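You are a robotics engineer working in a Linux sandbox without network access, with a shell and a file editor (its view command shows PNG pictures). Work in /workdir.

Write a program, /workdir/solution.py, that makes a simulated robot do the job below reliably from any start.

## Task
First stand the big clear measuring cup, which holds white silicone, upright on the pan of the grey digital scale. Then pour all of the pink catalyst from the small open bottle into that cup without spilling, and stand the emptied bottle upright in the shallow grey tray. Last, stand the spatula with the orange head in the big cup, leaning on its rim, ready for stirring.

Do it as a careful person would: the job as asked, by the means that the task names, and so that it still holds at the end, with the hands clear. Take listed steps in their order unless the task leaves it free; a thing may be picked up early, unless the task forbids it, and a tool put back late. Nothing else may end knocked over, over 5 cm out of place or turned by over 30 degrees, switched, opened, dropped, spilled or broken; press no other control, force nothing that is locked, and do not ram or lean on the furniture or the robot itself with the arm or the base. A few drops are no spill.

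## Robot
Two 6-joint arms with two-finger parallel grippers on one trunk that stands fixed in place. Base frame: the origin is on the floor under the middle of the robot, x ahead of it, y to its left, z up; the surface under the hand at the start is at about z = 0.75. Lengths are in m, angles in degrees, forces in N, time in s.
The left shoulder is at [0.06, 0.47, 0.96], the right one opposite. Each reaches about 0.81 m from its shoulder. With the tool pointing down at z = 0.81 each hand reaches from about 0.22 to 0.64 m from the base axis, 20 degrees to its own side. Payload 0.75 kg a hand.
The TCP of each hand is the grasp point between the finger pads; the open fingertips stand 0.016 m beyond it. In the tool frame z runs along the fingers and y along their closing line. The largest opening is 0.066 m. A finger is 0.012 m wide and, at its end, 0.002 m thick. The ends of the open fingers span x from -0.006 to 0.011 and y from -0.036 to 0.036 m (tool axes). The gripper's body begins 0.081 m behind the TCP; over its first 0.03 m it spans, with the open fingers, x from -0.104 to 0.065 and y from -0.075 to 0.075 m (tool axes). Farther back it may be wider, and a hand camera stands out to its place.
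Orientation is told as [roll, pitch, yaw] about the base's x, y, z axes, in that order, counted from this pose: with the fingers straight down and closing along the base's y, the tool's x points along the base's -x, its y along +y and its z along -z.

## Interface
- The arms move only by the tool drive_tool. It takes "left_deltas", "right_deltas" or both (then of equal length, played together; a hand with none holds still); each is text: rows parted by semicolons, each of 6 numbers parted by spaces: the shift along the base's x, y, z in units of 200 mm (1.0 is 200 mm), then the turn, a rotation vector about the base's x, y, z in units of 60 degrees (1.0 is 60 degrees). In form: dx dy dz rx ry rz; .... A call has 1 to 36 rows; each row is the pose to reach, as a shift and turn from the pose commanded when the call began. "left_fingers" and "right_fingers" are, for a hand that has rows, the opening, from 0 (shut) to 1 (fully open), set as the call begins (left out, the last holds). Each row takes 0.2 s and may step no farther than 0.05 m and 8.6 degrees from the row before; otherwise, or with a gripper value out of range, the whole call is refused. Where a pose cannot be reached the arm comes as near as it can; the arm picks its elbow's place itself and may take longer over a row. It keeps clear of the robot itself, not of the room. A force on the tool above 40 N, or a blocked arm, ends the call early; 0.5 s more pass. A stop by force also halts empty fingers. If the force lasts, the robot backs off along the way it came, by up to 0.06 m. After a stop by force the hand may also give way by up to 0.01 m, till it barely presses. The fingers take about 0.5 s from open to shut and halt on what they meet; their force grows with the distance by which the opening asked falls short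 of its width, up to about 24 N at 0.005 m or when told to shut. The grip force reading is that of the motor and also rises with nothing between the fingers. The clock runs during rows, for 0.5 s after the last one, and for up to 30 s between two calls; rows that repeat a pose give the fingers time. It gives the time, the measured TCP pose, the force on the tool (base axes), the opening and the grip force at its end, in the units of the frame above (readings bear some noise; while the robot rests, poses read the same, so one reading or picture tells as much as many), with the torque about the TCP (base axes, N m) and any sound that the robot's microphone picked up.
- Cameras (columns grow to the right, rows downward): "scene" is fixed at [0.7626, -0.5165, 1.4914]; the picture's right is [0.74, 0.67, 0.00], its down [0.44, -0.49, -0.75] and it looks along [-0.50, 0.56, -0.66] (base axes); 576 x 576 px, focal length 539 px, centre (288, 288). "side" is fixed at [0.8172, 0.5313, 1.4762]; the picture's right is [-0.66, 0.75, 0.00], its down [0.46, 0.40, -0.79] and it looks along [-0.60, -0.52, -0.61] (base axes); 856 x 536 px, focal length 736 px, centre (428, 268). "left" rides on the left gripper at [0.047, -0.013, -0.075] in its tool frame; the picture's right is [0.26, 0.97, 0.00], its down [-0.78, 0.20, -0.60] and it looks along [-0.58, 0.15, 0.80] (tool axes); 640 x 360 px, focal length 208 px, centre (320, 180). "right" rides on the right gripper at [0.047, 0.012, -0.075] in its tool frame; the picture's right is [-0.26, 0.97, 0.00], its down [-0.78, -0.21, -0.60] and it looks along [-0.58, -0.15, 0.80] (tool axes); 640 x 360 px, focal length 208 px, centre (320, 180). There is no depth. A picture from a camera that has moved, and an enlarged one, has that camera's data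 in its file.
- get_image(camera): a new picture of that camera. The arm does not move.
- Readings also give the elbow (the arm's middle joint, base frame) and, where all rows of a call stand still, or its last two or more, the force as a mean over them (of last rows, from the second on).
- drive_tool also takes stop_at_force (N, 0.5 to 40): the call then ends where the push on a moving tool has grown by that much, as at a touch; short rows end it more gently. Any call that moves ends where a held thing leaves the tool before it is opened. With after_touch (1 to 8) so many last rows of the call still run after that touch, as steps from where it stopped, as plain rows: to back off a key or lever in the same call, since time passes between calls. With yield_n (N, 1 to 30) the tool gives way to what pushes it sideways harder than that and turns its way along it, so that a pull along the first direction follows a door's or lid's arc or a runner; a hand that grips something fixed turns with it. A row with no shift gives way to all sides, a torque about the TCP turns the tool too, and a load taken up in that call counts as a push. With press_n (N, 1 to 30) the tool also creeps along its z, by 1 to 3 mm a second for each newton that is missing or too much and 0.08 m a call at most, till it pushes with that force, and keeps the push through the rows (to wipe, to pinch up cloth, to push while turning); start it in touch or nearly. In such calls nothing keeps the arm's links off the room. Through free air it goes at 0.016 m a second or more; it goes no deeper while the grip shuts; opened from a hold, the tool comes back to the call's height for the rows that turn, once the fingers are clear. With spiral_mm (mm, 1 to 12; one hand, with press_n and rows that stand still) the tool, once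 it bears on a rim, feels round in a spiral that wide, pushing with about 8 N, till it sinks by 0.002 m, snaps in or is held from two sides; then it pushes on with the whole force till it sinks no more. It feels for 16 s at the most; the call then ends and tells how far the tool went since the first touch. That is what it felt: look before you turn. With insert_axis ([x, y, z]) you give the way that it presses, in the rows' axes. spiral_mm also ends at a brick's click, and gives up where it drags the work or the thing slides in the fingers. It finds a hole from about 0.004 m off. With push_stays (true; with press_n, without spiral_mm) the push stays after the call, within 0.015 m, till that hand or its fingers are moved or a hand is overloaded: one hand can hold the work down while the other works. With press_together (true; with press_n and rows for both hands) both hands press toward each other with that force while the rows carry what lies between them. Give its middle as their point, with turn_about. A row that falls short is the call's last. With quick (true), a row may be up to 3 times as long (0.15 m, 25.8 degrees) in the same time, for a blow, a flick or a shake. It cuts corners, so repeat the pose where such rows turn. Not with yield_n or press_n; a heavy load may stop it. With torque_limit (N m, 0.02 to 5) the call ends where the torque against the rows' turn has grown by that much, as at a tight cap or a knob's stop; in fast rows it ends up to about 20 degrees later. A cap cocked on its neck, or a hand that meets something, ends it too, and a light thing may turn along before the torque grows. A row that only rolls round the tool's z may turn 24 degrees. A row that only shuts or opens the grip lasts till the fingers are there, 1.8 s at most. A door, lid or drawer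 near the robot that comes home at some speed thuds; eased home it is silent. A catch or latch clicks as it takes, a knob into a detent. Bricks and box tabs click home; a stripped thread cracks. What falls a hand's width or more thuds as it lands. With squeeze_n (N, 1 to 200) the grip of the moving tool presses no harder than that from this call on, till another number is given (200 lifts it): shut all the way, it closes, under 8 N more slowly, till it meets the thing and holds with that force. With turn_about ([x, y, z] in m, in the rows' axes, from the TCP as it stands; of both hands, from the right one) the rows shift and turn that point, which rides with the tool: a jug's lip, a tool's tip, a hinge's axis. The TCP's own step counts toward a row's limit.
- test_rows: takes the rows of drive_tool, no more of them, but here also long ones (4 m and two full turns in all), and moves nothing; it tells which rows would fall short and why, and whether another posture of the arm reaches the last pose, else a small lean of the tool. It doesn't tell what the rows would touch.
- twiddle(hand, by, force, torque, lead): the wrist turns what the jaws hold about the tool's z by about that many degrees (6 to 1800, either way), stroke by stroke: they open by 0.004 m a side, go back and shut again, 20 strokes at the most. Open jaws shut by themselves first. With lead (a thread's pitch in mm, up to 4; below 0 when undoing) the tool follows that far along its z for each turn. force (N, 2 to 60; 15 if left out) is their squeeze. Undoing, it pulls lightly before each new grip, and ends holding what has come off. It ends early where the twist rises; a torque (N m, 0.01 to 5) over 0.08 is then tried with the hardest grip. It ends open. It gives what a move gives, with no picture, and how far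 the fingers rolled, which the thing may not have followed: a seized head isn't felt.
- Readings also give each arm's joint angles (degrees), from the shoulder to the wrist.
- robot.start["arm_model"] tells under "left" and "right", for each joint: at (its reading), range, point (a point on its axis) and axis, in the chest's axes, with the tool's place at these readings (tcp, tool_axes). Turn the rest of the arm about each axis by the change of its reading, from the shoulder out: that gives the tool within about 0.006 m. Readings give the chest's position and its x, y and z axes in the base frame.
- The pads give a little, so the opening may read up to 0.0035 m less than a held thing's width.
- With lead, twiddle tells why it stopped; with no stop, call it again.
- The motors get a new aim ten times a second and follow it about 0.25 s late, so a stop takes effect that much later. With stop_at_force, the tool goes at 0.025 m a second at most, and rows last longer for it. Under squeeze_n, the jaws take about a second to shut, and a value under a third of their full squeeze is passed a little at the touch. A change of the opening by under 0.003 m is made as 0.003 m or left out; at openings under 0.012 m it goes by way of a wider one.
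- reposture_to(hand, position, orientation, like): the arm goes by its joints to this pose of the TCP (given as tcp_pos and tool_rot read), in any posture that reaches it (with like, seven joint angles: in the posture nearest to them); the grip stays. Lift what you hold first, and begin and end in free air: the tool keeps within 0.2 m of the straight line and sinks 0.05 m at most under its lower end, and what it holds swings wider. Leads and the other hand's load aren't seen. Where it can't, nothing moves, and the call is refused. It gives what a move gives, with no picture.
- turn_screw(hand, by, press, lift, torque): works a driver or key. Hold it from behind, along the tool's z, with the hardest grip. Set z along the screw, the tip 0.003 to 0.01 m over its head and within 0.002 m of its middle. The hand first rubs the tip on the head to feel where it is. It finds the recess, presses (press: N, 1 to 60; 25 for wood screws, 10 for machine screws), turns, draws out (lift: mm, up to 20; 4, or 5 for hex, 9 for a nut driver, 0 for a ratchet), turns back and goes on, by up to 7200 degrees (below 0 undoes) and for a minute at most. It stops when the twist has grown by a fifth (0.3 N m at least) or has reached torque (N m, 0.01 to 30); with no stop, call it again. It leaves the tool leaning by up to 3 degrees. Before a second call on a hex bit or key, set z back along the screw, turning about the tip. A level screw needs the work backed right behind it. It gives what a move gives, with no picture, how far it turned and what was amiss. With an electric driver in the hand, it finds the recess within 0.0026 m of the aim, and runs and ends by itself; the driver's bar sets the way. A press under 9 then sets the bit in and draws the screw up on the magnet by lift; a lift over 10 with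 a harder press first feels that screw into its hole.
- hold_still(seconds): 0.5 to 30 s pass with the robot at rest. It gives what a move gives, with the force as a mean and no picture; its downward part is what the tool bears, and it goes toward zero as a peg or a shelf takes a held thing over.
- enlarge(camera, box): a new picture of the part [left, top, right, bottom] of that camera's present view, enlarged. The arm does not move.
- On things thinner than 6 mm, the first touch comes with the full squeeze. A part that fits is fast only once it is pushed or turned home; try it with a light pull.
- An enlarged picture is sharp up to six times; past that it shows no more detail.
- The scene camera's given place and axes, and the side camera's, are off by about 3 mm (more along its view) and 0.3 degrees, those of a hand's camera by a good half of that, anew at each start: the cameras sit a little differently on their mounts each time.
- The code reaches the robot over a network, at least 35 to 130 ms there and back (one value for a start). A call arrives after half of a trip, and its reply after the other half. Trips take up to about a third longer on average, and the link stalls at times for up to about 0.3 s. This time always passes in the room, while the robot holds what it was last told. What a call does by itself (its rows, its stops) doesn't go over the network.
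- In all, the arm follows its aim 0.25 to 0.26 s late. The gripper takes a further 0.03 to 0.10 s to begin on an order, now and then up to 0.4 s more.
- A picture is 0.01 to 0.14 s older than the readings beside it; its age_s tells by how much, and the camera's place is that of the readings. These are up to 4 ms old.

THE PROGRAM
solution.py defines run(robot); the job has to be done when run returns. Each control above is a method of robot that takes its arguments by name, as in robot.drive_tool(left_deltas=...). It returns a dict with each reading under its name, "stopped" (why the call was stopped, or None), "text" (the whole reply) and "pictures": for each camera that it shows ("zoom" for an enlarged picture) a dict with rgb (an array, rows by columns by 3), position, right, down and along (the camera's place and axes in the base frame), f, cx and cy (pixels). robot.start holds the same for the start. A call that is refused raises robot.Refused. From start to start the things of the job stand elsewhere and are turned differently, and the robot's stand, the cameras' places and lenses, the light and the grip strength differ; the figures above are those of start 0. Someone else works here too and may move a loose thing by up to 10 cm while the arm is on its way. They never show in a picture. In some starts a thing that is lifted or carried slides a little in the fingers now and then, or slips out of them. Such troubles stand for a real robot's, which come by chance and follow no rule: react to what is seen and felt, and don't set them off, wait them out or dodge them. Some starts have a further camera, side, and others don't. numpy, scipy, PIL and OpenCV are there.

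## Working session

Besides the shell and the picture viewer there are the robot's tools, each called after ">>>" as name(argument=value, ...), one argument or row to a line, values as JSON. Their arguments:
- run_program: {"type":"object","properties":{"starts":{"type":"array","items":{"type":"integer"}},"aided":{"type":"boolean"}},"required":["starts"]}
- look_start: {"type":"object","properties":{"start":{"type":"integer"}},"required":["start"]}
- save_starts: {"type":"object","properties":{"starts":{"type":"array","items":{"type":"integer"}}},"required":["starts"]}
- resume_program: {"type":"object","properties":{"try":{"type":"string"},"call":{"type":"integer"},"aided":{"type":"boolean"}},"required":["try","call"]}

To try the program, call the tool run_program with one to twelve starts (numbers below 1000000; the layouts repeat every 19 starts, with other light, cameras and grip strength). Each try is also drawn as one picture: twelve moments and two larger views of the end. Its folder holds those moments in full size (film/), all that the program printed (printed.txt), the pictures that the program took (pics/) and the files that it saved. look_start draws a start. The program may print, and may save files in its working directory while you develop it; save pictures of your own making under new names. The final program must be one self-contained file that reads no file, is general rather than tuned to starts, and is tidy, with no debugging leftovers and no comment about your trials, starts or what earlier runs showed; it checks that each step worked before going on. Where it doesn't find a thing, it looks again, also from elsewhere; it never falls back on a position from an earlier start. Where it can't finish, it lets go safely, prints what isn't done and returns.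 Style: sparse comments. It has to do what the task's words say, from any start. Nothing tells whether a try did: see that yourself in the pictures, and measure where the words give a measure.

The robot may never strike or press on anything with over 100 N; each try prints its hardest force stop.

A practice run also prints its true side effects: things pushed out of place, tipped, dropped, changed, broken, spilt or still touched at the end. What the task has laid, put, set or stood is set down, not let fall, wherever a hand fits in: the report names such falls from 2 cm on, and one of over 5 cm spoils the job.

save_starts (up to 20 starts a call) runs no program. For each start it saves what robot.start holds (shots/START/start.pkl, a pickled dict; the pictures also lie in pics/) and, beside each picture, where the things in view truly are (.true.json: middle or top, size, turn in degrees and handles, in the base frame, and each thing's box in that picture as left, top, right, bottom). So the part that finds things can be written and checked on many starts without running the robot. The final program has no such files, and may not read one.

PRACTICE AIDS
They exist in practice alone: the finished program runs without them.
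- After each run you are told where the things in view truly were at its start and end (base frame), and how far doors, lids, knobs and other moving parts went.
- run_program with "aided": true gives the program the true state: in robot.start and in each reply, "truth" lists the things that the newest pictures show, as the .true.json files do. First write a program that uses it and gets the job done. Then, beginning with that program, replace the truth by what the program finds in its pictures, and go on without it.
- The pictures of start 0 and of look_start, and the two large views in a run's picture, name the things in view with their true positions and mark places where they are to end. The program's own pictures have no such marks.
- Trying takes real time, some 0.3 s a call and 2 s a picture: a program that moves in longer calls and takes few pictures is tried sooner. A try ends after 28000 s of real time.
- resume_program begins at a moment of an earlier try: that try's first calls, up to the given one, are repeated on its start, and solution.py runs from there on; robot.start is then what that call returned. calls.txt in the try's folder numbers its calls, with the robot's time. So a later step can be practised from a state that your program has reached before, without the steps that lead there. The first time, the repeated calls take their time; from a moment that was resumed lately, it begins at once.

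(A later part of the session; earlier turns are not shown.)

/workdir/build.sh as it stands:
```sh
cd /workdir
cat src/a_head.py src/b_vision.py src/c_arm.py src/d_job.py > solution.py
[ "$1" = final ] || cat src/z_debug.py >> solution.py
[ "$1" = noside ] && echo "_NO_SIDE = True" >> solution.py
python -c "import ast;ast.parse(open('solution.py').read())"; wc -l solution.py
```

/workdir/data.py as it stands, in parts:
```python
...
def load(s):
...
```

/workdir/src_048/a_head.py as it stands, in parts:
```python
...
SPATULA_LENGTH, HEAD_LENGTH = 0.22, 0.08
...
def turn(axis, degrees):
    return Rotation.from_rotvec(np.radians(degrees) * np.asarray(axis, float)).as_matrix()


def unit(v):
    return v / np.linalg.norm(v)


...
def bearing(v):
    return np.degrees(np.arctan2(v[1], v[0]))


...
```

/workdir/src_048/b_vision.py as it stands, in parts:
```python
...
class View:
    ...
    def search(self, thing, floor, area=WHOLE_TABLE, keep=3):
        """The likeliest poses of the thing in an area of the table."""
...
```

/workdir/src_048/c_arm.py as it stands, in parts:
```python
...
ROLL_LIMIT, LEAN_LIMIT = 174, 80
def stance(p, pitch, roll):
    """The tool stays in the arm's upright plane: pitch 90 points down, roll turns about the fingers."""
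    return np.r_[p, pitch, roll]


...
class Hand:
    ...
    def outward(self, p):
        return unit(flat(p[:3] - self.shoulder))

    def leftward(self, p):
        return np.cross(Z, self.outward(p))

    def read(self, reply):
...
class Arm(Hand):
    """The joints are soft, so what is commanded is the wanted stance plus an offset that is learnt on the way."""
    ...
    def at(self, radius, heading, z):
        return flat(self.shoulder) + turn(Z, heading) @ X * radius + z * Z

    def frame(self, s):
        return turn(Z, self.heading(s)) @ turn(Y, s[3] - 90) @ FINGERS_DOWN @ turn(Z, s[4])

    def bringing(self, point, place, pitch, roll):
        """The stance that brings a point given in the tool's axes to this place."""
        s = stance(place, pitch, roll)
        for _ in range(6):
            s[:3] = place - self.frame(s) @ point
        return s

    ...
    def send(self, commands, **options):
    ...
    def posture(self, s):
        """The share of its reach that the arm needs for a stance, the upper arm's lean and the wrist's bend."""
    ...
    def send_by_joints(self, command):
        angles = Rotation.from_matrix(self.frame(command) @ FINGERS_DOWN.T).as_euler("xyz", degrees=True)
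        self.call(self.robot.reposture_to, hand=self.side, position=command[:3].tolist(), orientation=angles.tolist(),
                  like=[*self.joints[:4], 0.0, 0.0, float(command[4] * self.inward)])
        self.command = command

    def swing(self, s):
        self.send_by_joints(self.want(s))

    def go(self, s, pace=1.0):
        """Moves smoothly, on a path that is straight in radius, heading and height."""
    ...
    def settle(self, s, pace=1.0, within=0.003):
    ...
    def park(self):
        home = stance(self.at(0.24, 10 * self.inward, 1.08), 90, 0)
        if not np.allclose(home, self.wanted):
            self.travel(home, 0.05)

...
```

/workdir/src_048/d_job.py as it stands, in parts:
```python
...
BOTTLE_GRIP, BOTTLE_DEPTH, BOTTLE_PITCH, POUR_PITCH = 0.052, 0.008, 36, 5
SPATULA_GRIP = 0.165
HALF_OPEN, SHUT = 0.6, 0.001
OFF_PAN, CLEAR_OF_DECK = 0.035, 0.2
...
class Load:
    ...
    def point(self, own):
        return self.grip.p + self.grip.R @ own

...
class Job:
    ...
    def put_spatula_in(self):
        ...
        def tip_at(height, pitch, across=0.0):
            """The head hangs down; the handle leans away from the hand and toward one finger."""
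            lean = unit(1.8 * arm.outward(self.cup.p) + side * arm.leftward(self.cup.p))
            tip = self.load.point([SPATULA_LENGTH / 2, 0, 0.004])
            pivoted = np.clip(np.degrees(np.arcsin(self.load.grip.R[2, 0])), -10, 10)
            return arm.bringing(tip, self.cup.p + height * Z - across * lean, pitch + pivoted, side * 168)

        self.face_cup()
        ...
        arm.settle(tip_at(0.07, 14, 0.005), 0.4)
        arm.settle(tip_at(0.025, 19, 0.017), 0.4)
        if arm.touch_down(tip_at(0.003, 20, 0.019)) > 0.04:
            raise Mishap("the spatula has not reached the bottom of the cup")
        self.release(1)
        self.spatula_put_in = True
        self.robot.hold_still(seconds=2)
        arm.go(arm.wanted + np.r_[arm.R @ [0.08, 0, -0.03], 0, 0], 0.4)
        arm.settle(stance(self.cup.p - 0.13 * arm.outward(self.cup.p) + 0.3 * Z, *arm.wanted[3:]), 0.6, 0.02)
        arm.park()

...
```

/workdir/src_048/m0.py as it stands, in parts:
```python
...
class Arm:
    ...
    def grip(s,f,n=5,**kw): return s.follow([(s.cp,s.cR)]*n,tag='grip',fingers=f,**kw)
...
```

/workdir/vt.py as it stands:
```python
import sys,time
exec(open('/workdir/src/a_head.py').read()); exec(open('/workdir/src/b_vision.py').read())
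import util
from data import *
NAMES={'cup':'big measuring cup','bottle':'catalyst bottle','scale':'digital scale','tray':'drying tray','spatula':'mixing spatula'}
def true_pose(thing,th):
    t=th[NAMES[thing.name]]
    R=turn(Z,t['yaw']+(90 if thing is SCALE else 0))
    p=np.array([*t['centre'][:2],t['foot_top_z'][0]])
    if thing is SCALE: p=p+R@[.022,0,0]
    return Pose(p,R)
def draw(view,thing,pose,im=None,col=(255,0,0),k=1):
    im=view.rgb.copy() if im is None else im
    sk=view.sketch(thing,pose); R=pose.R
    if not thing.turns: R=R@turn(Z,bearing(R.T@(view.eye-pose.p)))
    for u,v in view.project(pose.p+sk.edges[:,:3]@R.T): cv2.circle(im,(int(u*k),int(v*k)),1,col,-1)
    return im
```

```bash
cd /workdir; cat t_cross.py | head -40; echo; cat t_block.py | head -60
```

```text
import re,sys,glob
for f in sorted(glob.glob('runs/%s*/trace.txt'%sys.argv[1])):
    last={}; out=[]
    for l in open(f):
        m=re.match(r'\s*([\d.]+)\s+go (\w) \[(.*?)\].* w ([\d.]+) q \[(.*?)\]',l)
        if not m: continue
        q=[int(x) for x in m[5].split()]; s=[float(x) for x in m[3].split()]
        if m[2] in last and (last[m[2]][0][5]>0)!=(q[5]>0):
            p=last[m[2]]; out.append('%s t%s w%.3f z%.2f>%.2f p%.0f>%.0f q5 %d>%d'%(m[2],m[1],float(m[4]),p[1][2],s[2],p[1][3],s[3],p[0][5],q[5]))
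        last[m[2]]=(q,s)
    print(f,len(out))
    if len(sys.argv)>2: print('\n'.join(out))

from vt import *
import pickle,glob
np.set_printoptions(suppress=True,precision=0,linewidth=200)
face=np.array([(x,y,-.081) for x in np.linspace(-.104,0,27) for y in np.linspace(-.05,.05,21)])
for run in sorted(sum([glob.glob('runs/%s_start*'%a) for a in sys.argv[1:]],[])):
    T=pickle.load(open(run+'/track.pkl','rb')); T=[(t,name,tr,arms) for (t,name,tr,_),(_,_,_,arms) in zip(T,T[1:]) if arms]
    k=[i for i,x in enumerate(T) if .009<x[3][1][2]<0.019 and x[2]['spatula']['tilt']>40]
    if not k: continue
    print(run[5:]); c0=np.array(T[k[0]][2]['cup']['centre'])
    for i in [k[-1]-6,k[-1]-3,k[-1],k[-1]+1,k[-1]+2,k[-1]+3,k[-1]+4]:
        t,name,tr,arms=T[i]; p,R,w=arms[1]; c=np.array(tr['cup']['centre']); P=p+face@R.T; P=P[P[:,2]<c[2]+.061]
        d=(np.hypot(*(P-c)[:,:2].T)-cup_radius(P[:,2]-.775)-.002).min() if len(P) else 9
        s=tr['spatula']; 
        print('   %.0f'%t,name[:5],'w %.0f'%(w*1000),'block gap %.0f'%(d*1000),'cup',(c-c0)*1000,'tcp-cup',(p-c)*1000,'spat-cup',(np.array(s['centre'])-c)*1000,s['tilt'],'low %.0f'%((s['foot_top_z'][0]-.775)*1000))
```

```bash
cd /workdir; cat > solution.py <<'E'
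def run(robot):
    print(robot.start["stopped"])
    print(robot.start["text"][:1800])
E
```

```text
(no output)
```

>>> resume_program(
  try="048_start136",
  call=249,
)

```text
start 136: the program ran to its end; ended at 342 s after 0 calls; force stops 0; side effects: spatula is still touched; picture: runs/050_start136/film.png
truly, at the start (base frame, m): big measuring cup middle [0.283, 0.321, 0.811], turned -17.0 degrees; scale pan top [0.342, 0.05, 0.775], turned -88.0 degrees; catalyst bottle middle [0.47, -0.04, 0.804], turned -135.0 degrees; drying tray middle [0.298, -0.126, 0.761], turned -1.0 degrees; mixing spatula middle [0.361, -0.346, 0.754], turned 65.0 degrees; scale tare key middle [0.251, 0.003, 0.772], slid to -0.0 (shut 0.0, open 0.002); scale power key middle [0.251, 0.097, 0.772], slid to -0.0 (shut 0.0, open 0.002); digital scale middle [0.32, 0.05, 0.762], turned -90.0 degrees; silicone can cap middle [0.56, -0.286, 0.92], turned -82.0 degrees
truly, at the end (base frame, m): big measuring cup middle [0.344, 0.043, 0.836], turned -28.0 degrees; scale pan top [0.342, 0.05, 0.775], turned -88.0 degrees; catalyst bottle middle [0.296, -0.145, 0.808], turned -125.0 degrees; drying tray middle [0.3, -0.122, 0.761], turned -1.0 degrees; mixing spatula middle [0.36, 0.038, 1.062], turned 165.0 degrees; digital scale middle [0.32, 0.05, 0.762], turned -90.0 degrees; scale tare key middle [0.251, 0.003, 0.772], slid to -0.0 (shut 0.0, open 0.002); scale power key middle [0.251, 0.097, 0.772], slid to -0.0 (shut 0.0, open 0.002); silicone can cap middle [0.56, -0.286, 0.92], turned -82.0 degrees; microfibre cloth middle [0.515, 0.568, 0.761], its own corners [[0.439, 0.651, 0.753], [0.436, 0.641, 0.759], [0.423, 0.636, 0.762], [0.445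, 0.652, 0.77]], 27% lying open; catalyst bottle cap middle [0.53, -0.19, 0.757], turned -90.0 degrees; notebook middle [0.265, 0.735, 0.756], turned 7.0 degrees
truly, parts that move: scale tare key slides from 0 (shut) to 2 (open) mm: -0 at the start, -0 to -0 on the way, -0 at the end; scale power key slides from 0 (shut) to 2 (open) mm: -0 at the start, -0 to -0 on the way, -0 at the end
None
t: 342.2
left_tcp_pos: [0.2962, 0.4282, 1.0798]
left_tool_rot: [0.0, 0.5, -10.1]
left_contact_force: [-0.5, -0.7, -0.2]
left_moment: [0.05, -0.01, -0.01]
left_gripper_width: 0.0392
left_finger_force: 0.1
left_joint angles: [10.0, -22.1, 0.0, 108.4, 0.0, 94.2, -0.1]
left_elbow: [0.003, 0.4798, 1.26]
right_tcp_pos: [0.3768, 0.02, 1.1024]
right_tool_rot: [-49.9, 59.1, -177.2]
right_contact_force: [0.7, -0.5, -9.8]
right_moment: [0.1, -0.03, 0.0]
right_gripper_width: 0.0129
right_finger_force: 32.6
right_joint angles: [57.2, 9.0, 0.0, 96.2, -4.2, 4.1, -151.1]
right_elbow: [0.117, -0.381, 1.2469]
right joints allow a turn about the tool's z of: [340.0, -30.0]
chest position: [-0.0001, 0.0, 0.96]
chest axes: [[1.0, 0.0, 0.0], [0.0, 1.0, 0.0], [0.0, 0.0, 1.0]]
stops so far: 1
```

```bash
cd /workdir; sh build.sh final; md5sum solution.py; cat runs/050_*/printed.txt
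```

```text
1113 solution.py
718ff27d6c766de5bc79761fc1f5b002  solution.py
None
t: 342.2
left_tcp_pos: [0.2962, 0.4282, 1.0798]
left_tool_rot: [0.0, 0.5, -10.1]
left_contact_force: [-0.5, -0.7, -0.2]
left_moment: [0.05, -0.01, -0.01]
left_gripper_width: 0.0392
left_finger_force: 0.1
left_joint angles: [10.0, -22.1, 0.0, 108.4, 0.0, 94.2, -0.1]
left_elbow: [0.003, 0.4798, 1.26]
right_tcp_pos: [0.3768, 0.02, 1.1024]
right_tool_rot: [-49.9, 59.1, -177.2]
right_contact_force: [0.7, -0.5, -9.8]
right_moment: [0.1, -0.03, 0.0]
right_gripper_width: 0.0129
right_finger_force: 32.6
right_joint angles: [57.2, 9.0, 0.0, 96.2, -4.2, 4.1, -151.1]
right_elbow: [0.117, -0.381, 1.2469]
right joints allow a turn about the tool's z of: [340.0, -30.0]
chest position: [-0.0001, 0.0, 0.96]
chest axes: [[1.0, 0.0, 0.0], [0.0, 1.0, 0.0], [0.0, 0.0, 1.0]]
stops so far: 1
```

```bash
cd /workdir; cat > t_bend.py <<'E'
import pickle,re,glob,numpy as np
exec(open('solution.py').read())
np.set_printoptions(suppress=True,precision=4,linewidth=200)
class Rb: pass
r=Rb(); r.start=pickle.load(open('shots/3/start.pkl','rb'))
m=r.start['arm_model']['right']
for k in m: print(k,np.array(m[k]).tolist())
print(r.start['chest position'],r.start['chest axes'])
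a=Arm(r,'right'); print(a.links,a.shoulder)
def fk(q):
    p=np.array(m['tcp']); R=np.array(m['tool_axes']).T
    for i in range(6,-1,-1):
        T=turn(m['axis'][i],q[i]-m['at'][i]); c=np.array(m['point'][i]); p=c+T@(p-c); R=T@R
    return p+r.start['chest position'],R
for q in ([57,23,0,96,0,-4,-168],[57,9,0,96,0,4,-168],[60,-11,0,120,0,0,-168],[40,40,0,70,0,0,0],[40,40,0,100,0,0,0]):
    p,R=fk(q); pitch=np.degrees(np.arctan2(-R[2,2],R[:,2]@a.outward(p)))
    print(q,p,round(pitch,2),np.round(a.posture(stance(p,pitch,0)),2),'outofplane',round(np.degrees(R[:,2]@a.leftward(p)),3))
E
python t_bend.py; cat t_wrist.py | head -40; ls src/e*.py; head -30 src/e3.py
```

```text
at [61.99, 38.56, 0.0, 19.2, 0.14, 122.78, 61.9]
range [[-175.0, 175.0], [-104.0, 70.0], [0.0, 0.0], [2.0, 178.0], [-175.0, 175.0], [-105.0, 126.0], [-175.0, 175.0]]
point [[0.06, -0.47, -0.0481], [0.06, -0.47, 0.0], [0.06, -0.47, 0.0], [0.1697, -0.2638, 0.1975], [0.2492, -0.1144, 0.3041], [0.2889, -0.0398, 0.3575], [0.2882, -0.0405, 0.2527]]
axis [[0.0, 0.0, 1.0], [-0.8828, 0.4697, 0.0], [0.0, 0.0, 0.0], [-0.8828, 0.4697, 0.0], [0.3973, 0.7468, 0.5334], [-0.8835, 0.4685, 0.0021], [-0.0063, -0.0074, -1.0]]
slides [False, False, False, False, False, False, False]
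tcp [0.2877, -0.0413, 0.1577]
tool_axes [[-1.0, -0.002, 0.0056], [-0.0021, 1.0, -0.0074], [-0.0055, -0.0074, -1.0]]
[0.0001, -0.0, 0.9601] [[1.0, 0.0, 0.0], [0.0, 1.0, 0.0], [0.0, 0.0, 1.0]]
[0.3059 0.3   ] [ 0.0601 -0.47    0.9601]
[57, 23, 0, 96, 0, -4, -168] [0.3952 0.0462 0.9831] 25.04 [ 0.74 34.19 -3.94] outofplane -0.003
[57, 9, 0, 96, 0, 4, -168] [0.3783 0.0202 1.1044] 19.04 [ 0.74 20.19  4.06] outofplane -0.005
[60, -11, 0, 120, 0, 0, -168] [ 0.2968 -0.0597  1.1032] 19.04 [0.58 0.19 0.08] outofplane -0.009
[40, 40, 0, 70, 0, 0, 0] [ 0.6026 -0.0149  0.9809] 19.95 [ 0.87 51.18 -0.08] outofplane 0.005
[40, 40, 0, 100, 0, 0, 0] [ 0.489  -0.1102  0.7689] 49.95 [ 0.71 51.19 -0.06] outofplane 0.004
from vt import *
import pickle
exec(open("src/c_arm.py").read())
np.set_printoptions(suppress=True,precision=3,linewidth=200)
class R: start=pickle.load(open('shots/0/start.pkl','rb'))
a=Arm(R,'right'); print(a.links)
def q(s):
    out = apart(s, a.shoulder) - WRIST * np.cos(np.radians(s[3]))
    up = s[2] - a.shoulder[2] + WRIST * np.sin(np.radians(s[3]))
    span, lean = np.hypot(out, up), bearing([up, out])
    c = (span ** 2 + a.links ** 2 - a.links[::-1] ** 2) / (2 * span * a.links)
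    u, f = np.degrees(np.arccos(np.minimum(c, 1)))
    return np.round([lean-u,u+f,s[3]+90-lean-f],1)
def send(cs):
    for c in cs: print(c,q(c))
a.send=send
a.command=stance([.37,-.254,1.063],36,0); print(q(a.command)); a.offset=np.array([-.002,-.001,.008,-1,1])
a.go(stance([.369,-.254,.835],36,0))
src/e1.py
src/e2.py
src/e3.py
src/e4.py
src/e5.py
src/e6.py
src/e7.py
src/e8.py
def run(robot):
    E=Exp(robot); L,R=E.L,E.R
    try:
        cup=np.array(E.tr['big measuring cup']['centre']); pan=np.array(E.tr['scale pan']['top'])
        R.jump([.30,-.40,1.1],90,0); L.jump([.3,.4,1.1],90,0)
        def at(c,z):
            h=unit([*(c-L.shoulder)[:2],0]); return np.array([*(c-h*.0445)[:2],z])
        L.go(at(cup,1.0),90,90,tag='high'); E.snap('cup high','left')
        L.to(at(cup,.91),85,90,tag='hover',fingers=.6); E.snap('cup hover','left')
        L.to(at(cup,.842),step=.01,tag='down'); E.snap('cup down','left')
        L.grip(0,n=8); E.snap('cup gripped','left')
        L.go(at(cup,.905),step=.01,tag='lift'); E.snap('cup lift','left')
        L.to(at(pan,.895),step=.02,tag='carry'); E.snap('cup carry','left')
        for z in (.012,.005,.005,.005,.005,.005):
            L.go(L.cp-UP*z,step=.005,tag='lower'); E.snap('cup lower','left')
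        L.grip(.6); E.snap('cup open','left')
        L.go(L.cp+UP*.1,step=.015,tag='up'); E.snap('cup up','left')
        L.go([.3,.45,1.1],90,0,tag='park'); E.snap('end','scene')
        b=np.array(E.tr['catalyst bottle']['centre']); h=unit([*(b-R.shoulder)[:2],0])
        g=np.array([b[0],b[1],.812])
        R.go(g-h*.08+UP*.15,28,0,tag='high'); E.snap('bottle high','right')
        R.to(g-h*.07+UP*.02,28,0,tag='pre'); E.snap('bottle pre','right')
        R.to(g-h*.035+UP*.005,step=.01,tag='near'); E.snap('bottle near','right')
        R.to(g+h*.003,step=.01,tag='at'); E.snap('bottle at','right'); E.snap('at','scene',R.p,.1); E.snap('at','side',R.p,.1)
        R.grip(0,n=8); E.snap('bottle grip','right')
        R.go(g+UP*.13,step=.015,tag='lift'); E.snap('bottle lift','right'); E.snap('lift','scene',R.p,.15)
    finally: E.done()
```

```bash
cd /workdir; cat > src/e9.py <<'E'


def run(robot):
    arm = Arm(robot, "right")
    def with_bend(radius, z, bend, roll):
        lo, hi = -30, 80
        for _ in range(30):
            mid = (lo + hi) / 2
            s = stance(arm.at(radius, 15, z), mid, roll)
            lo, hi = (mid, hi) if arm.posture(s)[2] < bend else (lo, mid)
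        return s
    arm.park()
    for roll in (-168, 168, -150):
        for bend in (-3, -4, -5, -6, -8, 3, 5):
            out = []
            try:
                arm.send_by_joints(with_bend(0.58, 1.14, bend, roll))
                for a, b in (((.58, 1.14), (.60, 1.05)), ((.60, 1.05), (.48, 1.1)), ((.48, 1.1), (.58, 1.14))):
                    arm.send([with_bend(*c, bend, roll) for c in np.linspace(a, b, 15)[1:]])
                    out.append([round(q) for q in arm.joints[4:]])
            except Mishap as m:
                out.append([str(m)[:50], [round(q) for q in arm.joints[4:]]])
            print(roll, bend, out)
E
cat src/a_head.py src/b_vision.py src/c_arm.py src/d_job.py src/e9.py > solution.py
```

```text
(no output)
```

>>> run_program(
  starts=[136],
  aided=true,
)

```text
start 136: the program ran to its end; ended at 273 s after 86 calls; force stops 0; side effects: none; picture: runs/051_start136/film.png
truly, at the start (base frame, m): big measuring cup middle [0.283, 0.321, 0.811], turned -17.0 degrees; scale pan top [0.342, 0.05, 0.775], turned -88.0 degrees; catalyst bottle middle [0.47, -0.04, 0.804], turned -135.0 degrees; drying tray middle [0.298, -0.126, 0.761], turned -1.0 degrees; mixing spatula middle [0.361, -0.346, 0.754], turned 65.0 degrees; scale tare key middle [0.251, 0.003, 0.772], slid to -0.0 (shut 0.0, open 0.002); scale power key middle [0.251, 0.097, 0.772], slid to -0.0 (shut 0.0, open 0.002); digital scale middle [0.32, 0.05, 0.762], turned -90.0 degrees; silicone can cap middle [0.56, -0.286, 0.92], turned -82.0 degrees
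truly, at the end (base frame, m): big measuring cup middle [0.283, 0.321, 0.811], turned -17.0 degrees; scale pan top [0.342, 0.05, 0.775], turned -88.0 degrees; catalyst bottle middle [0.47, -0.04, 0.804], turned -135.0 degrees; drying tray middle [0.298, -0.126, 0.761], turned -1.0 degrees; mixing spatula middle [0.361, -0.346, 0.754], turned 65.0 degrees; silicone can cap middle [0.56, -0.286, 0.92], turned -82.0 degrees; can of silicone middle [0.565, -0.318, 0.843], turned -82.0 degrees; wooden mixing stick middle [0.651, -0.449, 0.827], turned 102.0 degrees; wooden mixing stick middle [0.686, -0.465, 0.827], turned 18.0 degrees; wooden mixing stick middle [0.634, -0.485, 0.827], turned -164.0 degrees; scale power key middle [0.251, 0.097, 0.772], slid to -0.0 (shut 0.0, open 0.002); wooden mixing stick middle [0.668, -0.502, 0.827], turned -79.0 degrees; digital scale middle [0.32, 0.05, 0.762], turned -90.0 degrees; stick pot middle [0.66, -0.475, 0.793], turned -90.0 degrees; small steel pot middle [0.764, -0.327, 0.782], turned -90.0 degrees; small measuring cup middle [0.53, -0.475, 0.788], turned -70.0 degrees
truly, parts that move: scale tare key slides from 0 (shut) to 2 (open) mm: -0 at the start, -0 to -0 on the way, -0 at the end; scale power key slides from 0 (shut) to 2 (open) mm: -0 at the start, -0 to -0 on the way, -0 at the end
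-168 -3 [[-1, -3, -167], [-1, -3, -167], [-1, -3, -167]]
-168 -4 [[-1, -4, -168], [-5, -4, -164], [1, -4, -169]]
-168 -5 [[0, -5, -169], [4, -5, -172], [2, -5, -170]]
-168 -6 [[-2, -6, -166], [0, -6, -168], [3, -6, -171]]
-168 -8 [[-3, -8, -165], [4, -8, -172], [0, -8, -168]]
-168 3 [[3, 3, -171], [3, 3, -171], [4, 3, -172]]
-168 5 [[-1, 5, -168], [2, 5, -170], [0, 5, -168]]
168 -3 [[171, 3, -5], [172, 3, -6], [171, 3, -4]]
168 -4 [[172, 4, -7], [172, 4, -8], [172, 4, -7]]
168 -5 [[173, 5, -6], [172, 5, -6], [173, 5, -9]]
168 -6 [[172, 6, -4], [173, 6, -6], [173, 6, -8]]
168 -8 [[-2, -8, 169], [0, -8, 168], [2, -8, 166]]
168 3 [[-1, 3, 168], [4, 3, 164], [3, 4, 165]]
168 5 [[0, 5, 167], [3, 5, 165], [3, 5, 165]]
-150 -3 [[-176, 3, 26], [-171, 3, 21], [-176, 3, 26]]
-150 -4 [[-176, 4, 26], [-176, 4, 26], [-173, 4, 23]]
-150 -5 [[-176, 5, 26], [-176, 5, 26], [-175, 5, 25]]
-150 -6 [[-176, 6, 26], [-176, 6, 26], [-176, 6, 26]]
-150 -8 [[-3, -8, -147], [3, -8, -153], [2, -8, -152]]
-150 3 [[0, 3, -150], [0, 3, -151], [4, 3, -154]]
-150 5 [[0, 5, -150], [-4, 5, -147], [-1, 6, -150]]
```

```bash
cd /workdir; sh build.sh final; md5sum solution.py; cat runs/051_*/printed.txt
```

```text
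1113 solution.py
718ff27d6c766de5bc79761fc1f5b002  solution.py
-168 -3 [[-1, -3, -167], [-1, -3, -167], [-1, -3, -167]]
-168 -4 [[-1, -4, -168], [-5, -4, -164], [1, -4, -169]]
-168 -5 [[0, -5, -169], [4, -5, -172], [2, -5, -170]]
-168 -6 [[-2, -6, -166], [0, -6, -168], [3, -6, -171]]
-168 -8 [[-3, -8, -165], [4, -8, -172], [0, -8, -168]]
-168 3 [[3, 3, -171], [3, 3, -171], [4, 3, -172]]
-168 5 [[-1, 5, -168], [2, 5, -170], [0, 5, -168]]
168 -3 [[171, 3, -5], [172, 3, -6], [171, 3, -4]]
168 -4 [[172, 4, -7], [172, 4, -8], [172, 4, -7]]
168 -5 [[173, 5, -6], [172, 5, -6], [173, 5, -9]]
168 -6 [[172, 6, -4], [173, 6, -6], [173, 6, -8]]
168 -8 [[-2, -8, 169], [0, -8, 168], [2, -8, 166]]
168 3 [[-1, 3, 168], [4, 3, 164], [3, 4, 165]]
168 5 [[0, 5, 167], [3, 5, 165], [3, 5, 165]]
-150 -3 [[-176, 3, 26], [-171, 3, 21], [-176, 3, 26]]
-150 -4 [[-176, 4, 26], [-176, 4, 26], [-173, 4, 23]]
-150 -5 [[-176, 5, 26], [-176, 5, 26], [-175, 5, 25]]
-150 -6 [[-176, 6, 26], [-176, 6, 26], [-176, 6, 26]]
-150 -8 [[-3, -8, -147], [3, -8, -153], [2, -8, -152]]
-150 3 [[0, 3, -150], [0, 3, -151], [4, 3, -154]]
-150 5 [[0, 5, -150], [-4, 5, -147], [-1, 6, -150]]
```

```bash
cd /workdir; cat > t_bend.py <<'E'
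import pickle,re,glob,numpy as np
exec(open('solution.py').read())
np.set_printoptions(suppress=True,precision=3,linewidth=200)
class Rb: pass
r=Rb(); r.start=pickle.load(open('shots/3/start.pkl','rb'))
a=Arm(r,'right')
def send(cs):
    for c in cs: print(c,np.round(a.posture(c),1)); a.command=c
a.send=send; a.send_by_joints=lambda c:(print('R'),send([c]))
a.offset=np.array([-.004,.007,.003,1,1]); a.wanted=stance([.39,.047,.935],21.767,-168); a.command=a.wanted+a.offset
a.go(stance([.404,.038,1.018],21.767,-168),.4); print()
cup=np.array([.343,.045,.775])
a.go(stance(cup-.13*a.outward(cup)+.3*Z,21.767,-168),.6)
n=0
for f in sorted(glob.glob('runs/0[2-4]*/trace.txt')):
    for l in open(f):
        m=re.search(r' q \[(.*?)\]',l)
        if m:
            q=[int(x) for x in m[1].split()]; n+=1
            if abs(q[4])>9: print(f[5:-10],re.sub(' +',' ',l)[:160].strip())
print(n)
E
python t_bend.py | head -90
```

```text
[   0.386    0.054    0.94    22.739 -167.   ] [  0.7  39.  -14.1]
[   0.387    0.053    0.947   22.663 -167.   ] [  0.7  38.4 -13.3]
[   0.389    0.052    0.956   22.551 -167.   ] [  0.7  37.4 -12.1]
[   0.391    0.051    0.967   22.415 -167.   ] [  0.7  36.2 -10.6]
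[   0.393    0.05     0.98    22.267 -167.   ] [ 0.7 35.  -8.9]
[   0.395    0.048    0.992   22.119 -167.   ] [ 0.7 33.8 -7.2]
[   0.397    0.047    1.003   21.983 -167.   ] [ 0.7 32.8 -5.7]
[   0.399    0.046    1.012   21.871 -167.   ] [ 0.7 32.1 -4.3]
[   0.4      0.045    1.019   21.795 -167.   ] [ 0.7 31.5 -3.4]
[   0.4      0.045    1.021   21.767 -167.   ] [ 0.7 31.4 -3.1]

[   0.398    0.043    1.022   21.809 -167.   ] [ 0.7 30.8 -3.1]
[   0.391    0.039    1.025   21.926 -167.   ] [ 0.7 29.4 -3.2]
[   0.382    0.032    1.029   22.105 -167.   ] [ 0.7 27.2 -3.2]
[   0.37     0.023    1.034   22.331 -167.   ] [ 0.7 24.4 -3.1]
[   0.357    0.012    1.04    22.092 -167.   ] [ 0.7 21.1 -3.7]
[   0.342    0.       1.046   22.373 -167.   ] [ 0.7 17.6 -3.1]
[   0.328   -0.012    1.053   22.161 -167.   ] [ 0.6 14.1 -3.2]
[   0.315   -0.025    1.059   21.942 -167.   ] [ 0.6 10.5 -3.1]
R
[   0.302   -0.036    1.065   25.203 -167.   ] [0.6 7.2 3. ]
[   0.292   -0.046    1.07    24.929 -167.   ] [0.6 4.2 3.3]
[   0.284   -0.055    1.074   24.608 -167.   ] [0.6 1.9 3.5]
[   0.278   -0.06     1.077   24.225 -167.   ] [0.6 0.3 3.4]
[   0.276   -0.062    1.078   24.267 -167.   ] [ 0.6 -0.2  3.6]
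023_start42 144.1 go r [ 0.496 0.14 0.975 16. -65. ] err [-1.7 -0.5 -0.6] off [-4. 5. 8. -0. -5.] F [-6.6, -15.9, 3.3] w 0.0403 q [ 55 50 0 55 -11 2 -60] #108
023_start47 179.0 go r [ 0.465 0.143 1.009 16. -90. ] err [0.6 1.2 8.4] off [12. -9. 51. -5. 5.] F [19.9, 17.9, -5.7] w 0.0402 q [ 56 44 0 59 13 1 -98] #119
023_start47 181.7 go r [ 0.446 0.144 1.009 16. -50. ] err [ 3. -2.3 3.3] off [ 11. -10. 45. -4. 5.] F [20.5, 13.9, -9.0] w 0.0402 q [ 56 42 0 63 27 0 -72] #120
023_start47 184.7 go r [ 0.4 0.166 1.009 16. 0. ] err [ 0.6 -0.2 1.4] off [ 9. -8. 43. -4. 5.] F [15.6, 11.8, -11.0] w 0.0402 q [ 61 41 0 65 38 0 -34] #121
023_start47 303.3 go r [ 0.327 0.026 1.077 22. -168. ] err [ 5.5 3.5 -12.6] off [10. -1. 13. -2. 5.] F [8.8, 17.4, 0.3] w 0.0394 q [ 61 9 0 102 -10 2 -153] #206
030_start57 275.6 go r [ 0.33 -0.02 1.077 22. -168. ] err [ 4.4 4.4 -7.3] off [ 3. -4. 10. -1. 4.] F [8.0, 12.3, -2.1] w 0.0655 q [ 58 1 0 111 -12 1 -152] #209
030_start59 156.3 go r [ 0.411 0.165 1.01 16. 0. ] err [ 0.5 -0.2 2.4] off [-6. 1. 38. -3. 1.] F [16.0, 14.7, -5.8] w 0.0403 q [ 61 42 0 64 18 1 -18] #117
030_start62 124.7 go r [ 0.546 0.094 0.975 16. -50. ] err [-3.7 -2. 32. ] off [-10. 1. 51. -4. -0.] F [-3.9, -6.7, 1.1] w 0.0406 q [ 50 45 0 60 -14 0 -36] #102
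030_start62 126.0 go r [ 0.546 0.094 0.975 16. -50. ] err [-1.4 -1.3 0.1] off [-7. 3. 19. -1. -0.] F [-7.8, -20.8, 2.9] w 0.0406 q [ 50 47 0 59 -15 0 -35] #103
030_start62 129.4 go r [ 0.553 0.091 0.975 16. -65. ] err [-1.4 -0.1 -0.3] off [-6. 4. 19. -1. -0.] F [-6.1, -22.2, 4.8] w 0.0406 q [ 50 48 0 58 -23 1 -42] #106
030_start62 132.0 go r [ 0.558 0.091 0.975 16. -80. ] err [ 0.1 0.2 -0.4] off [-5. 4. 19. -1. -0.] F [-10.5, -23.5, 2.0] w 0.0406 q [ 49 49 0 55 -15 2 -65] #107
030_start69 119.4 go r [ 0.524 0.1 0.994 16. -25. ] err [-2.6 4. 8.1] off [ 7. -1. 16. -2. 1.] F [0.1, 3.6, 4.4] w 0.0398 q [ 50 45 0 59 -12 0 -12] #103
030_start69 132.8 go r [ 0.558 0.088 0.974 16. -95. ] err [ 0.8 -0.5 -2.3] off [12. -5. 13. -2. 1.] F [-10.3, -24.0, 2.6] w 0.0398 q [ 47 50 0 55 -14 0 -80] #111
030_start69 135.3 go r [ 0.559 0.092 0.974 16. -110. ] err [ 2.7 -1.9 1.4] off [11. -4. 15. -2. 1.] F [-5.4, -12.3, 4.2] w 0.0395 q [ 48 51 0 53 -19 1 -91] #112
030_start69 157.3 go r [ 0.554 0.101 1.009 12.333 -130. ] err [-0.5 2.3 1.5] off [ 8. -6. 50. -4. 1.] F [-5.2, -1.7, -8.5] w 0.038 q [ 48 50 0 50 10 1 -140] #121
10763
```

```bash
cd /workdir; cat > solution.py <<'E'
def run(robot):
    print(robot.start["stopped"])
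    print(robot.start["text"][:1800])
E
```

```text
(no output)
```

>>> resume_program(
  try="048_start136",
  call=248,
)

```text
start 136: the program ran to its end; ended at 341 s after 0 calls; force stops 0; side effects: spatula is still touched; picture: runs/052_start136/film.png
truly, at the start (base frame, m): big measuring cup middle [0.283, 0.321, 0.811], turned -17.0 degrees; scale pan top [0.342, 0.05, 0.775], turned -88.0 degrees; catalyst bottle middle [0.47, -0.04, 0.804], turned -135.0 degrees; drying tray middle [0.298, -0.126, 0.761], turned -1.0 degrees; mixing spatula middle [0.361, -0.346, 0.754], turned 65.0 degrees; scale tare key middle [0.251, 0.003, 0.772], slid to -0.0 (shut 0.0, open 0.002); scale power key middle [0.251, 0.097, 0.772], slid to -0.0 (shut 0.0, open 0.002); digital scale middle [0.32, 0.05, 0.762], turned -90.0 degrees; silicone can cap middle [0.56, -0.286, 0.92], turned -82.0 degrees
truly, at the end (base frame, m): big measuring cup middle [0.344, 0.043, 0.836], turned -28.0 degrees; scale pan top [0.342, 0.05, 0.775], turned -88.0 degrees; catalyst bottle middle [0.296, -0.145, 0.808], turned -125.0 degrees; drying tray middle [0.3, -0.122, 0.761], turned -1.0 degrees; mixing spatula middle [0.363, 0.034, 1.052], turned 166.0 degrees; digital scale middle [0.32, 0.05, 0.762], turned -90.0 degrees; scale tare key middle [0.251, 0.003, 0.772], slid to -0.0 (shut 0.0, open 0.002); scale power key middle [0.251, 0.097, 0.772], slid to -0.0 (shut 0.0, open 0.002); silicone can cap middle [0.56, -0.286, 0.92], turned -82.0 degrees; microfibre cloth middle [0.515, 0.568, 0.761], its own corners [[0.439, 0.651, 0.753], [0.436, 0.641, 0.759], [0.423, 0.636, 0.762], [0.445, 0.652, 0.77]], 27% lying open; catalyst bottle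 cap middle [0.53, -0.19, 0.757], turned -90.0 degrees; notebook middle [0.265, 0.735, 0.756], turned 7.0 degrees
truly, parts that move: scale tare key slides from 0 (shut) to 2 (open) mm: -0 at the start, -0 to -0 on the way, -0 at the end; scale power key slides from 0 (shut) to 2 (open) mm: -0 at the start, -0 to -0 on the way, -0 at the end
None
t: 341.0
left_tcp_pos: [0.2962, 0.4282, 1.0798]
left_tool_rot: [0.0, 0.5, -10.1]
left_contact_force: [-0.5, -0.7, -0.2]
left_moment: [0.05, -0.01, -0.01]
left_gripper_width: 0.0392
left_finger_force: 0.1
left_joint angles: [10.0, -22.1, 0.0, 108.4, 0.0, 94.2, -0.1]
left_elbow: [0.003, 0.4798, 1.26]
right_tcp_pos: [0.3767, 0.0183, 1.0923]
right_tool_rot: [-48.5, 58.7, -175.7]
right_contact_force: [-1.1, -1.4, -3.4]
right_moment: [-0.29, 0.22, 0.0]
right_gripper_width: 0.0129
right_finger_force: 32.6
right_joint angles: [57.0, 9.3, 0.0, 97.3, 2.8, 3.5, -158.4]
right_elbow: [0.118, -0.38, 1.2469]
right joints allow a turn about the tool's z of: [340.0, -30.0]
chest position: [-0.0001, 0.0, 0.96]
chest axes: [[1.0, 0.0, 0.0], [0.0, 1.0, 0.0], [0.0, 0.0, 1.0]]
stops so far: 1
```

```bash
cd /workdir; sh build.sh final; md5sum solution.py
```

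```text
1113 solution.py
718ff27d6c766de5bc79761fc1f5b002  solution.py
```

```bash
cd /workdir; cat > t_136b.py <<'E'
import json,glob,pickle,numpy as np
from PIL import Image
exec(open('solution.py').read())
np.set_printoptions(suppress=True,precision=3)
class Rb: pass
r=Rb(); r.start=pickle.load(open('shots/3/start.pkl','rb')); a=Arm(r,'right')
C=np.array([[-.2588,.9659,0],[-.777,-.208,-.594],[-.574,-.154,.804]])
for run,names in (('048_start136',['223','257','269','276','289','331','343','349']),('049_start136',[f.split('/')[-1][:3] for f in sorted(glob.glob('runs/049_start136/pics/*right.json'))[-3:]])):
  for n in names:
    j=json.load(open(f'runs/{run}/pics/{n}_right.json')); A=np.array([j[k] for k in('right','down','along')])
    R=A.T@C; u,_,v=np.linalg.svd(R); R=u@v; p=np.array(j['position'])-R@[.047,.012,-.075]
    pitch=np.degrees(np.arctan2(-R[2,2],R[:,2]@a.outward(p))); roll=bearing((a.frame(stance(p,pitch,0)).T@R)[:,0])
    print(run,n,p,'pitch %.1f roll %.1f'%(pitch,roll),np.round(a.posture(stance(p,pitch,roll)),1))
E
python t_136b.py; sed -n '286,332p' runs/048_start136/calls.txt | paste -sd'|'
```

```text
048_start136 223 [ 0.337 -0.397  0.767] pitch 91.5 roll -50.0 [ 0.5 28.5 30.6]
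048_start136 257 [ 0.314 -0.427  0.767] pitch 91.8 roll -56.6 [ 0.4 25.6 27.9]
048_start136 269 [ 0.276 -0.074  1.114] pitch 19.9 roll -168.1 [ 0.6 -4.7  3.9]
048_start136 276 [0.373 0.019 1.097] pitch 15.8 roll -167.3 [ 0.7 19.8 -2.8]
048_start136 289 [ 0.304 -0.429  0.842] pitch 86.2 roll -56.0 [ 0.4  6.1 38.2]
048_start136 331 [ 0.31  -0.439  0.767] pitch 91.5 roll -60.0 [ 0.4 24.8 26.9]
048_start136 343 [ 0.276 -0.074  1.113] pitch 20.2 roll -168.5 [ 0.6 -4.7  4.1]
048_start136 349 [0.373 0.021 1.095] pitch 11.5 roll -167.2 [  0.7  20.6 -10.4]
049_start136 262 [ 0.315 -0.407  0.782] pitch 93.9 roll -50.4 [ 0.5 23.7 34.5]
049_start136 270 [ 0.277 -0.076  1.113] pitch 20.6 roll -167.7 [ 0.6 -4.9  4.8]
049_start136 277 [0.377 0.02  1.102] pitch 8.5 roll -167.5 [  0.7  20.8 -13.9]
286 400.7 s drive_tool|287 401.9 s drive_tool|288 402.8 s drive_tool|289 403.8 s drive_tool|290 404.8 s drive_tool|291 405.8 s drive_tool|292 406.7 s drive_tool|293 407.7 s drive_tool|294 408.7 s drive_tool|295 408.7 s get_image|296 410.6 s drive_tool|297 410.7 s get_image|298 412.5 s drive_tool|299 412.6 s get_image|300 414.8 s drive_tool|301 416.8 s drive_tool|302 423.1 s drive_tool|303 423.2 s enlarge|304 431.5 s drive_tool|305 434.3 s drive_tool|306 434.4 s get_image|307 435.9 s drive_tool|308 436.8 s reposture_to|309 439.2 s drive_tool|310 440.2 s drive_tool|311 440.3 s enlarge|312 440.9 s get_image|313 442.2 s drive_tool|314 444.9 s drive_tool|315 446.6 s drive_tool|316 447.8 s drive_tool|317 448.9 s drive_tool|318 449.9 s drive_tool|319 450.9 s drive_tool|320 451.9 s drive_tool|321 452.8 s drive_tool|322 453.9 s drive_tool|323 454.9 s drive_tool|324 456.6 s drive_tool|325 459.2 s hold_still|326 460.6 s drive_tool|327 461.5 s reposture_to|328 463.1 s drive_tool|329 466.2 s drive_tool|330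 469.1 s reposture_to|331 469.2 s enlarge|332 469.8 s enlarge
```

```bash
cd /workdir; python - <<'E'
p='src/d_job.py'; s=open(p).read()
old='''            tip = self.load.point([SPATULA_LENGTH / 2, 0, 0.004])
            pivoted = np.clip(np.degrees(np.arcsin(self.load.grip.R[2, 0])), -10, 10)
            return arm.bringing(tip, self.cup.p + height * Z - across * lean, pitch + pivoted, side * 168)
'''
new='''            tip, place = self.load.point([SPATULA_LENGTH / 2, 0, 0.004]), self.cup.p + height * Z - across * lean
            pivoted = np.clip(np.degrees(np.arcsin(self.load.grip.R[2, 0])), -10, 10)
            options = [arm.bringing(tip, place, pitch + pivoted - less, side * 168) for less in range(9)]
            return next((s for s in options if arm.posture(s)[2] < -WELL_BENT), options[0])
'''
assert old in s; s=s.replace(old,new)
old="arm.settle(stance(self.cup.p - 0.13 * arm.outward(self.cup.p) + 0.3 * Z, *arm.wanted[3:]), 0.6, 0.02)"
new="arm.settle(stance(self.cup.p - 0.13 * arm.outward(self.cup.p) + 0.3 * Z, 10, side * 168), 0.6, 0.02)"
assert old in s; s=s.replace(old,new)
s=s.replace("SPATULA_GRIP = 0.165\n","SPATULA_GRIP, WELL_BENT = 0.165, 8\n")
open(p,'w').write(s)
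E
sh build.sh; cat > t_bend.py <<'E'
import pickle,numpy as np
exec(open('src/a_head.py').read()+open('src/b_vision.py').read()+open('src/c_arm.py').read())
np.set_printoptions(suppress=True,precision=1,linewidth=200)
class Rb: pass
r=Rb(); r.start=pickle.load(open('shots/3/start.pkl','rb')); arm=Arm(r,'right')
for cup in ([.30,.0],[.345,.043],[.392,.043],[.342,.1],[.392,.094],[.442,.15]):
  cup=np.r_[cup,.775]
  for piv in (0,5,10):
    tip=turn(Y,piv)@[-.165,0,0]+[0,0,.012]; out=[]
    lean=unit(1.8*arm.outward(cup)-arm.leftward(cup))
    for h,pitch,ac in ((.157,5,0),(.147,5,0),(.07,14,.005),(.025,19,.017),(.003,20,.019)):
        o=[arm.bringing(tip,cup+h*Z-ac*lean,pitch+piv-l,-168) for l in range(9)]
        s=next((s for s in o if arm.posture(s)[2]<-8),o[0]); out.append('%.0f/%.0f'%(s[3]-pitch-piv,arm.posture(s)[2]))
    s1=s+np.r_[arm.frame(s)@[.08,0,-.03],0,0]; s2=stance(cup-.13*arm.outward(cup)+.3*Z,10,-168)
    print(cup[:2]*100,piv,out,'retreat %.0f %.0f'%(arm.posture(s1)[2],arm.posture(s2)[2]),'stretch %.2f'%arm.posture(s2)[0])
E
python t_bend.py
```

```text
1193 solution.py
[30.  0.] 0 ['0/-24', '0/-26', '0/-25', '0/-25', '0/-27'] retreat -12 -20 stretch 0.41
[30.  0.] 5 ['0/-16', '0/-18', '0/-16', '0/-16', '0/-18'] retreat -3 -20 stretch 0.41
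[30.  0.] 10 ['-1/-9', '0/-9', '-1/-9', '-1/-9', '0/-10'] retreat 6 -20 stretch 0.41
[34.5  4.3] 0 ['0/-21', '0/-23', '0/-19', '0/-18', '0/-20'] retreat -7 -21 stretch 0.49
[34.5  4.3] 5 ['0/-12', '0/-14', '0/-11', '0/-10', '0/-12'] retreat 2 -21 stretch 0.49
[34.5  4.3] 10 ['-3/-10', '-2/-9', '-3/-8', '-4/-9', '-3/-9'] retreat 5 -21 stretch 0.49
[39.2  4.3] 0 ['0/-19', '0/-21', '0/-17', '0/-15', '0/-17'] retreat -5 -21 stretch 0.53
[39.2  4.3] 5 ['0/-11', '0/-12', '0/-8', '-1/-9', '0/-9'] retreat 5 -21 stretch 0.53
[39.2  4.3] 10 ['-4/-10', '-3/-10', '-5/-10', '-5/-8', '-5/-10'] retreat 4 -21 stretch 0.53
[34.2 10. ] 0 ['0/-17', '0/-18', '0/-14', '0/-12', '0/-14'] retreat -2 -20 stretch 0.57
[34.2 10. ] 5 ['0/-8', '0/-10', '-2/-9', '-3/-10', '-2/-9'] retreat 4 -20 stretch 0.57
[34.2 10. ] 10 ['-5/-10', '-4/-9', '-6/-9', '-7/-9', '-6/-9'] retreat 5 -20 stretch 0.57
[39.2  9.4] 0 ['0/-15', '0/-16', '0/-11', '0/-10', '0/-11'] retreat 1 -20 stretch 0.59
[39.2  9.4] 5 ['-1/-8', '-1/-10', '-3/-9', '-4/-9', '-3/-8'] retreat 4 -20 stretch 0.59
[39.2  9.4] 10 ['-6/-10', '-5/-9', '-7/-8', '-8/-9', '-8/-10'] retreat 3 -20 stretch 0.59
[44.2 15. ] 0 ['-2/-8', '-2/-10', '-5/-9', '-6/-9', '-6/-10'] retreat -1 -15 stretch 0.71
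[44.2 15. ] 5 ['-6/-8', '-6/-10', '0/11', '0/14', '0/13'] retreat 29 -15 stretch 0.71
[44.2 15. ] 10 ['0/14', '0/12', '0/20', '0/24', '0/23'] retreat 45 -15 stretch 0.71
```

```bash
cd /workdir; cp src_048/d_job.py src/d_job.py; cat > src/e9.py <<'E'


def run(robot):
    arm = Arm(robot, "right")
    rng = np.random.default_rng(int(1e4 * robot.start["right_tcp_pos"][0]))
    Arm(robot, "left").park()
    arm.park()
    cfg = {}
    def suits(s):
        stretch, lean, bend = arm.posture(s)
        return stretch < 0.96 and lean < LEAN_LIMIT and abs(bend) > cfg.get("margin", 3)
    arm.suits = suits
    for margin, roll in ((3, -167), (3, -160), (5.5, -167)):
        cfg["margin"] = margin
        out, worst = [], []
        for k in range(9):
            r, h = rng.uniform(-1, 2), 61 + rng.uniform(-1, 1)
            try:
                arm.offset = np.zeros(5)
                arm.swing(stance(arm.at(0.45, h, 1.13), 15, roll))
                for n, (rad, dh, z, pitch, pace) in enumerate(((.585, -3.5, 1.105, 15, .5), (.61, -3, 1.02, 24, .4), (.615, -3, .945, 22, .4),
                                                (.618, -4.5, 1.021, 22, .4), (.46, 0, 1.078, 22, .6))):
                    arm.go(stance(arm.at(rad, h + dh, z), pitch + r, roll), pace)
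                    worst.append(abs(arm.joints[4]))
            except Mishap as m:
                out.append([k, n, str(m)[:60], [round(q) for q in arm.joints[4:]]])
        print(margin, roll, "q4 max %.0f mean %.1f" % (max(worst), np.mean(worst)), out)
E
cat src/a_head.py src/b_vision.py src/c_arm.py src/d_job.py src/e9.py > solution.py
```

```text
(no output)
```

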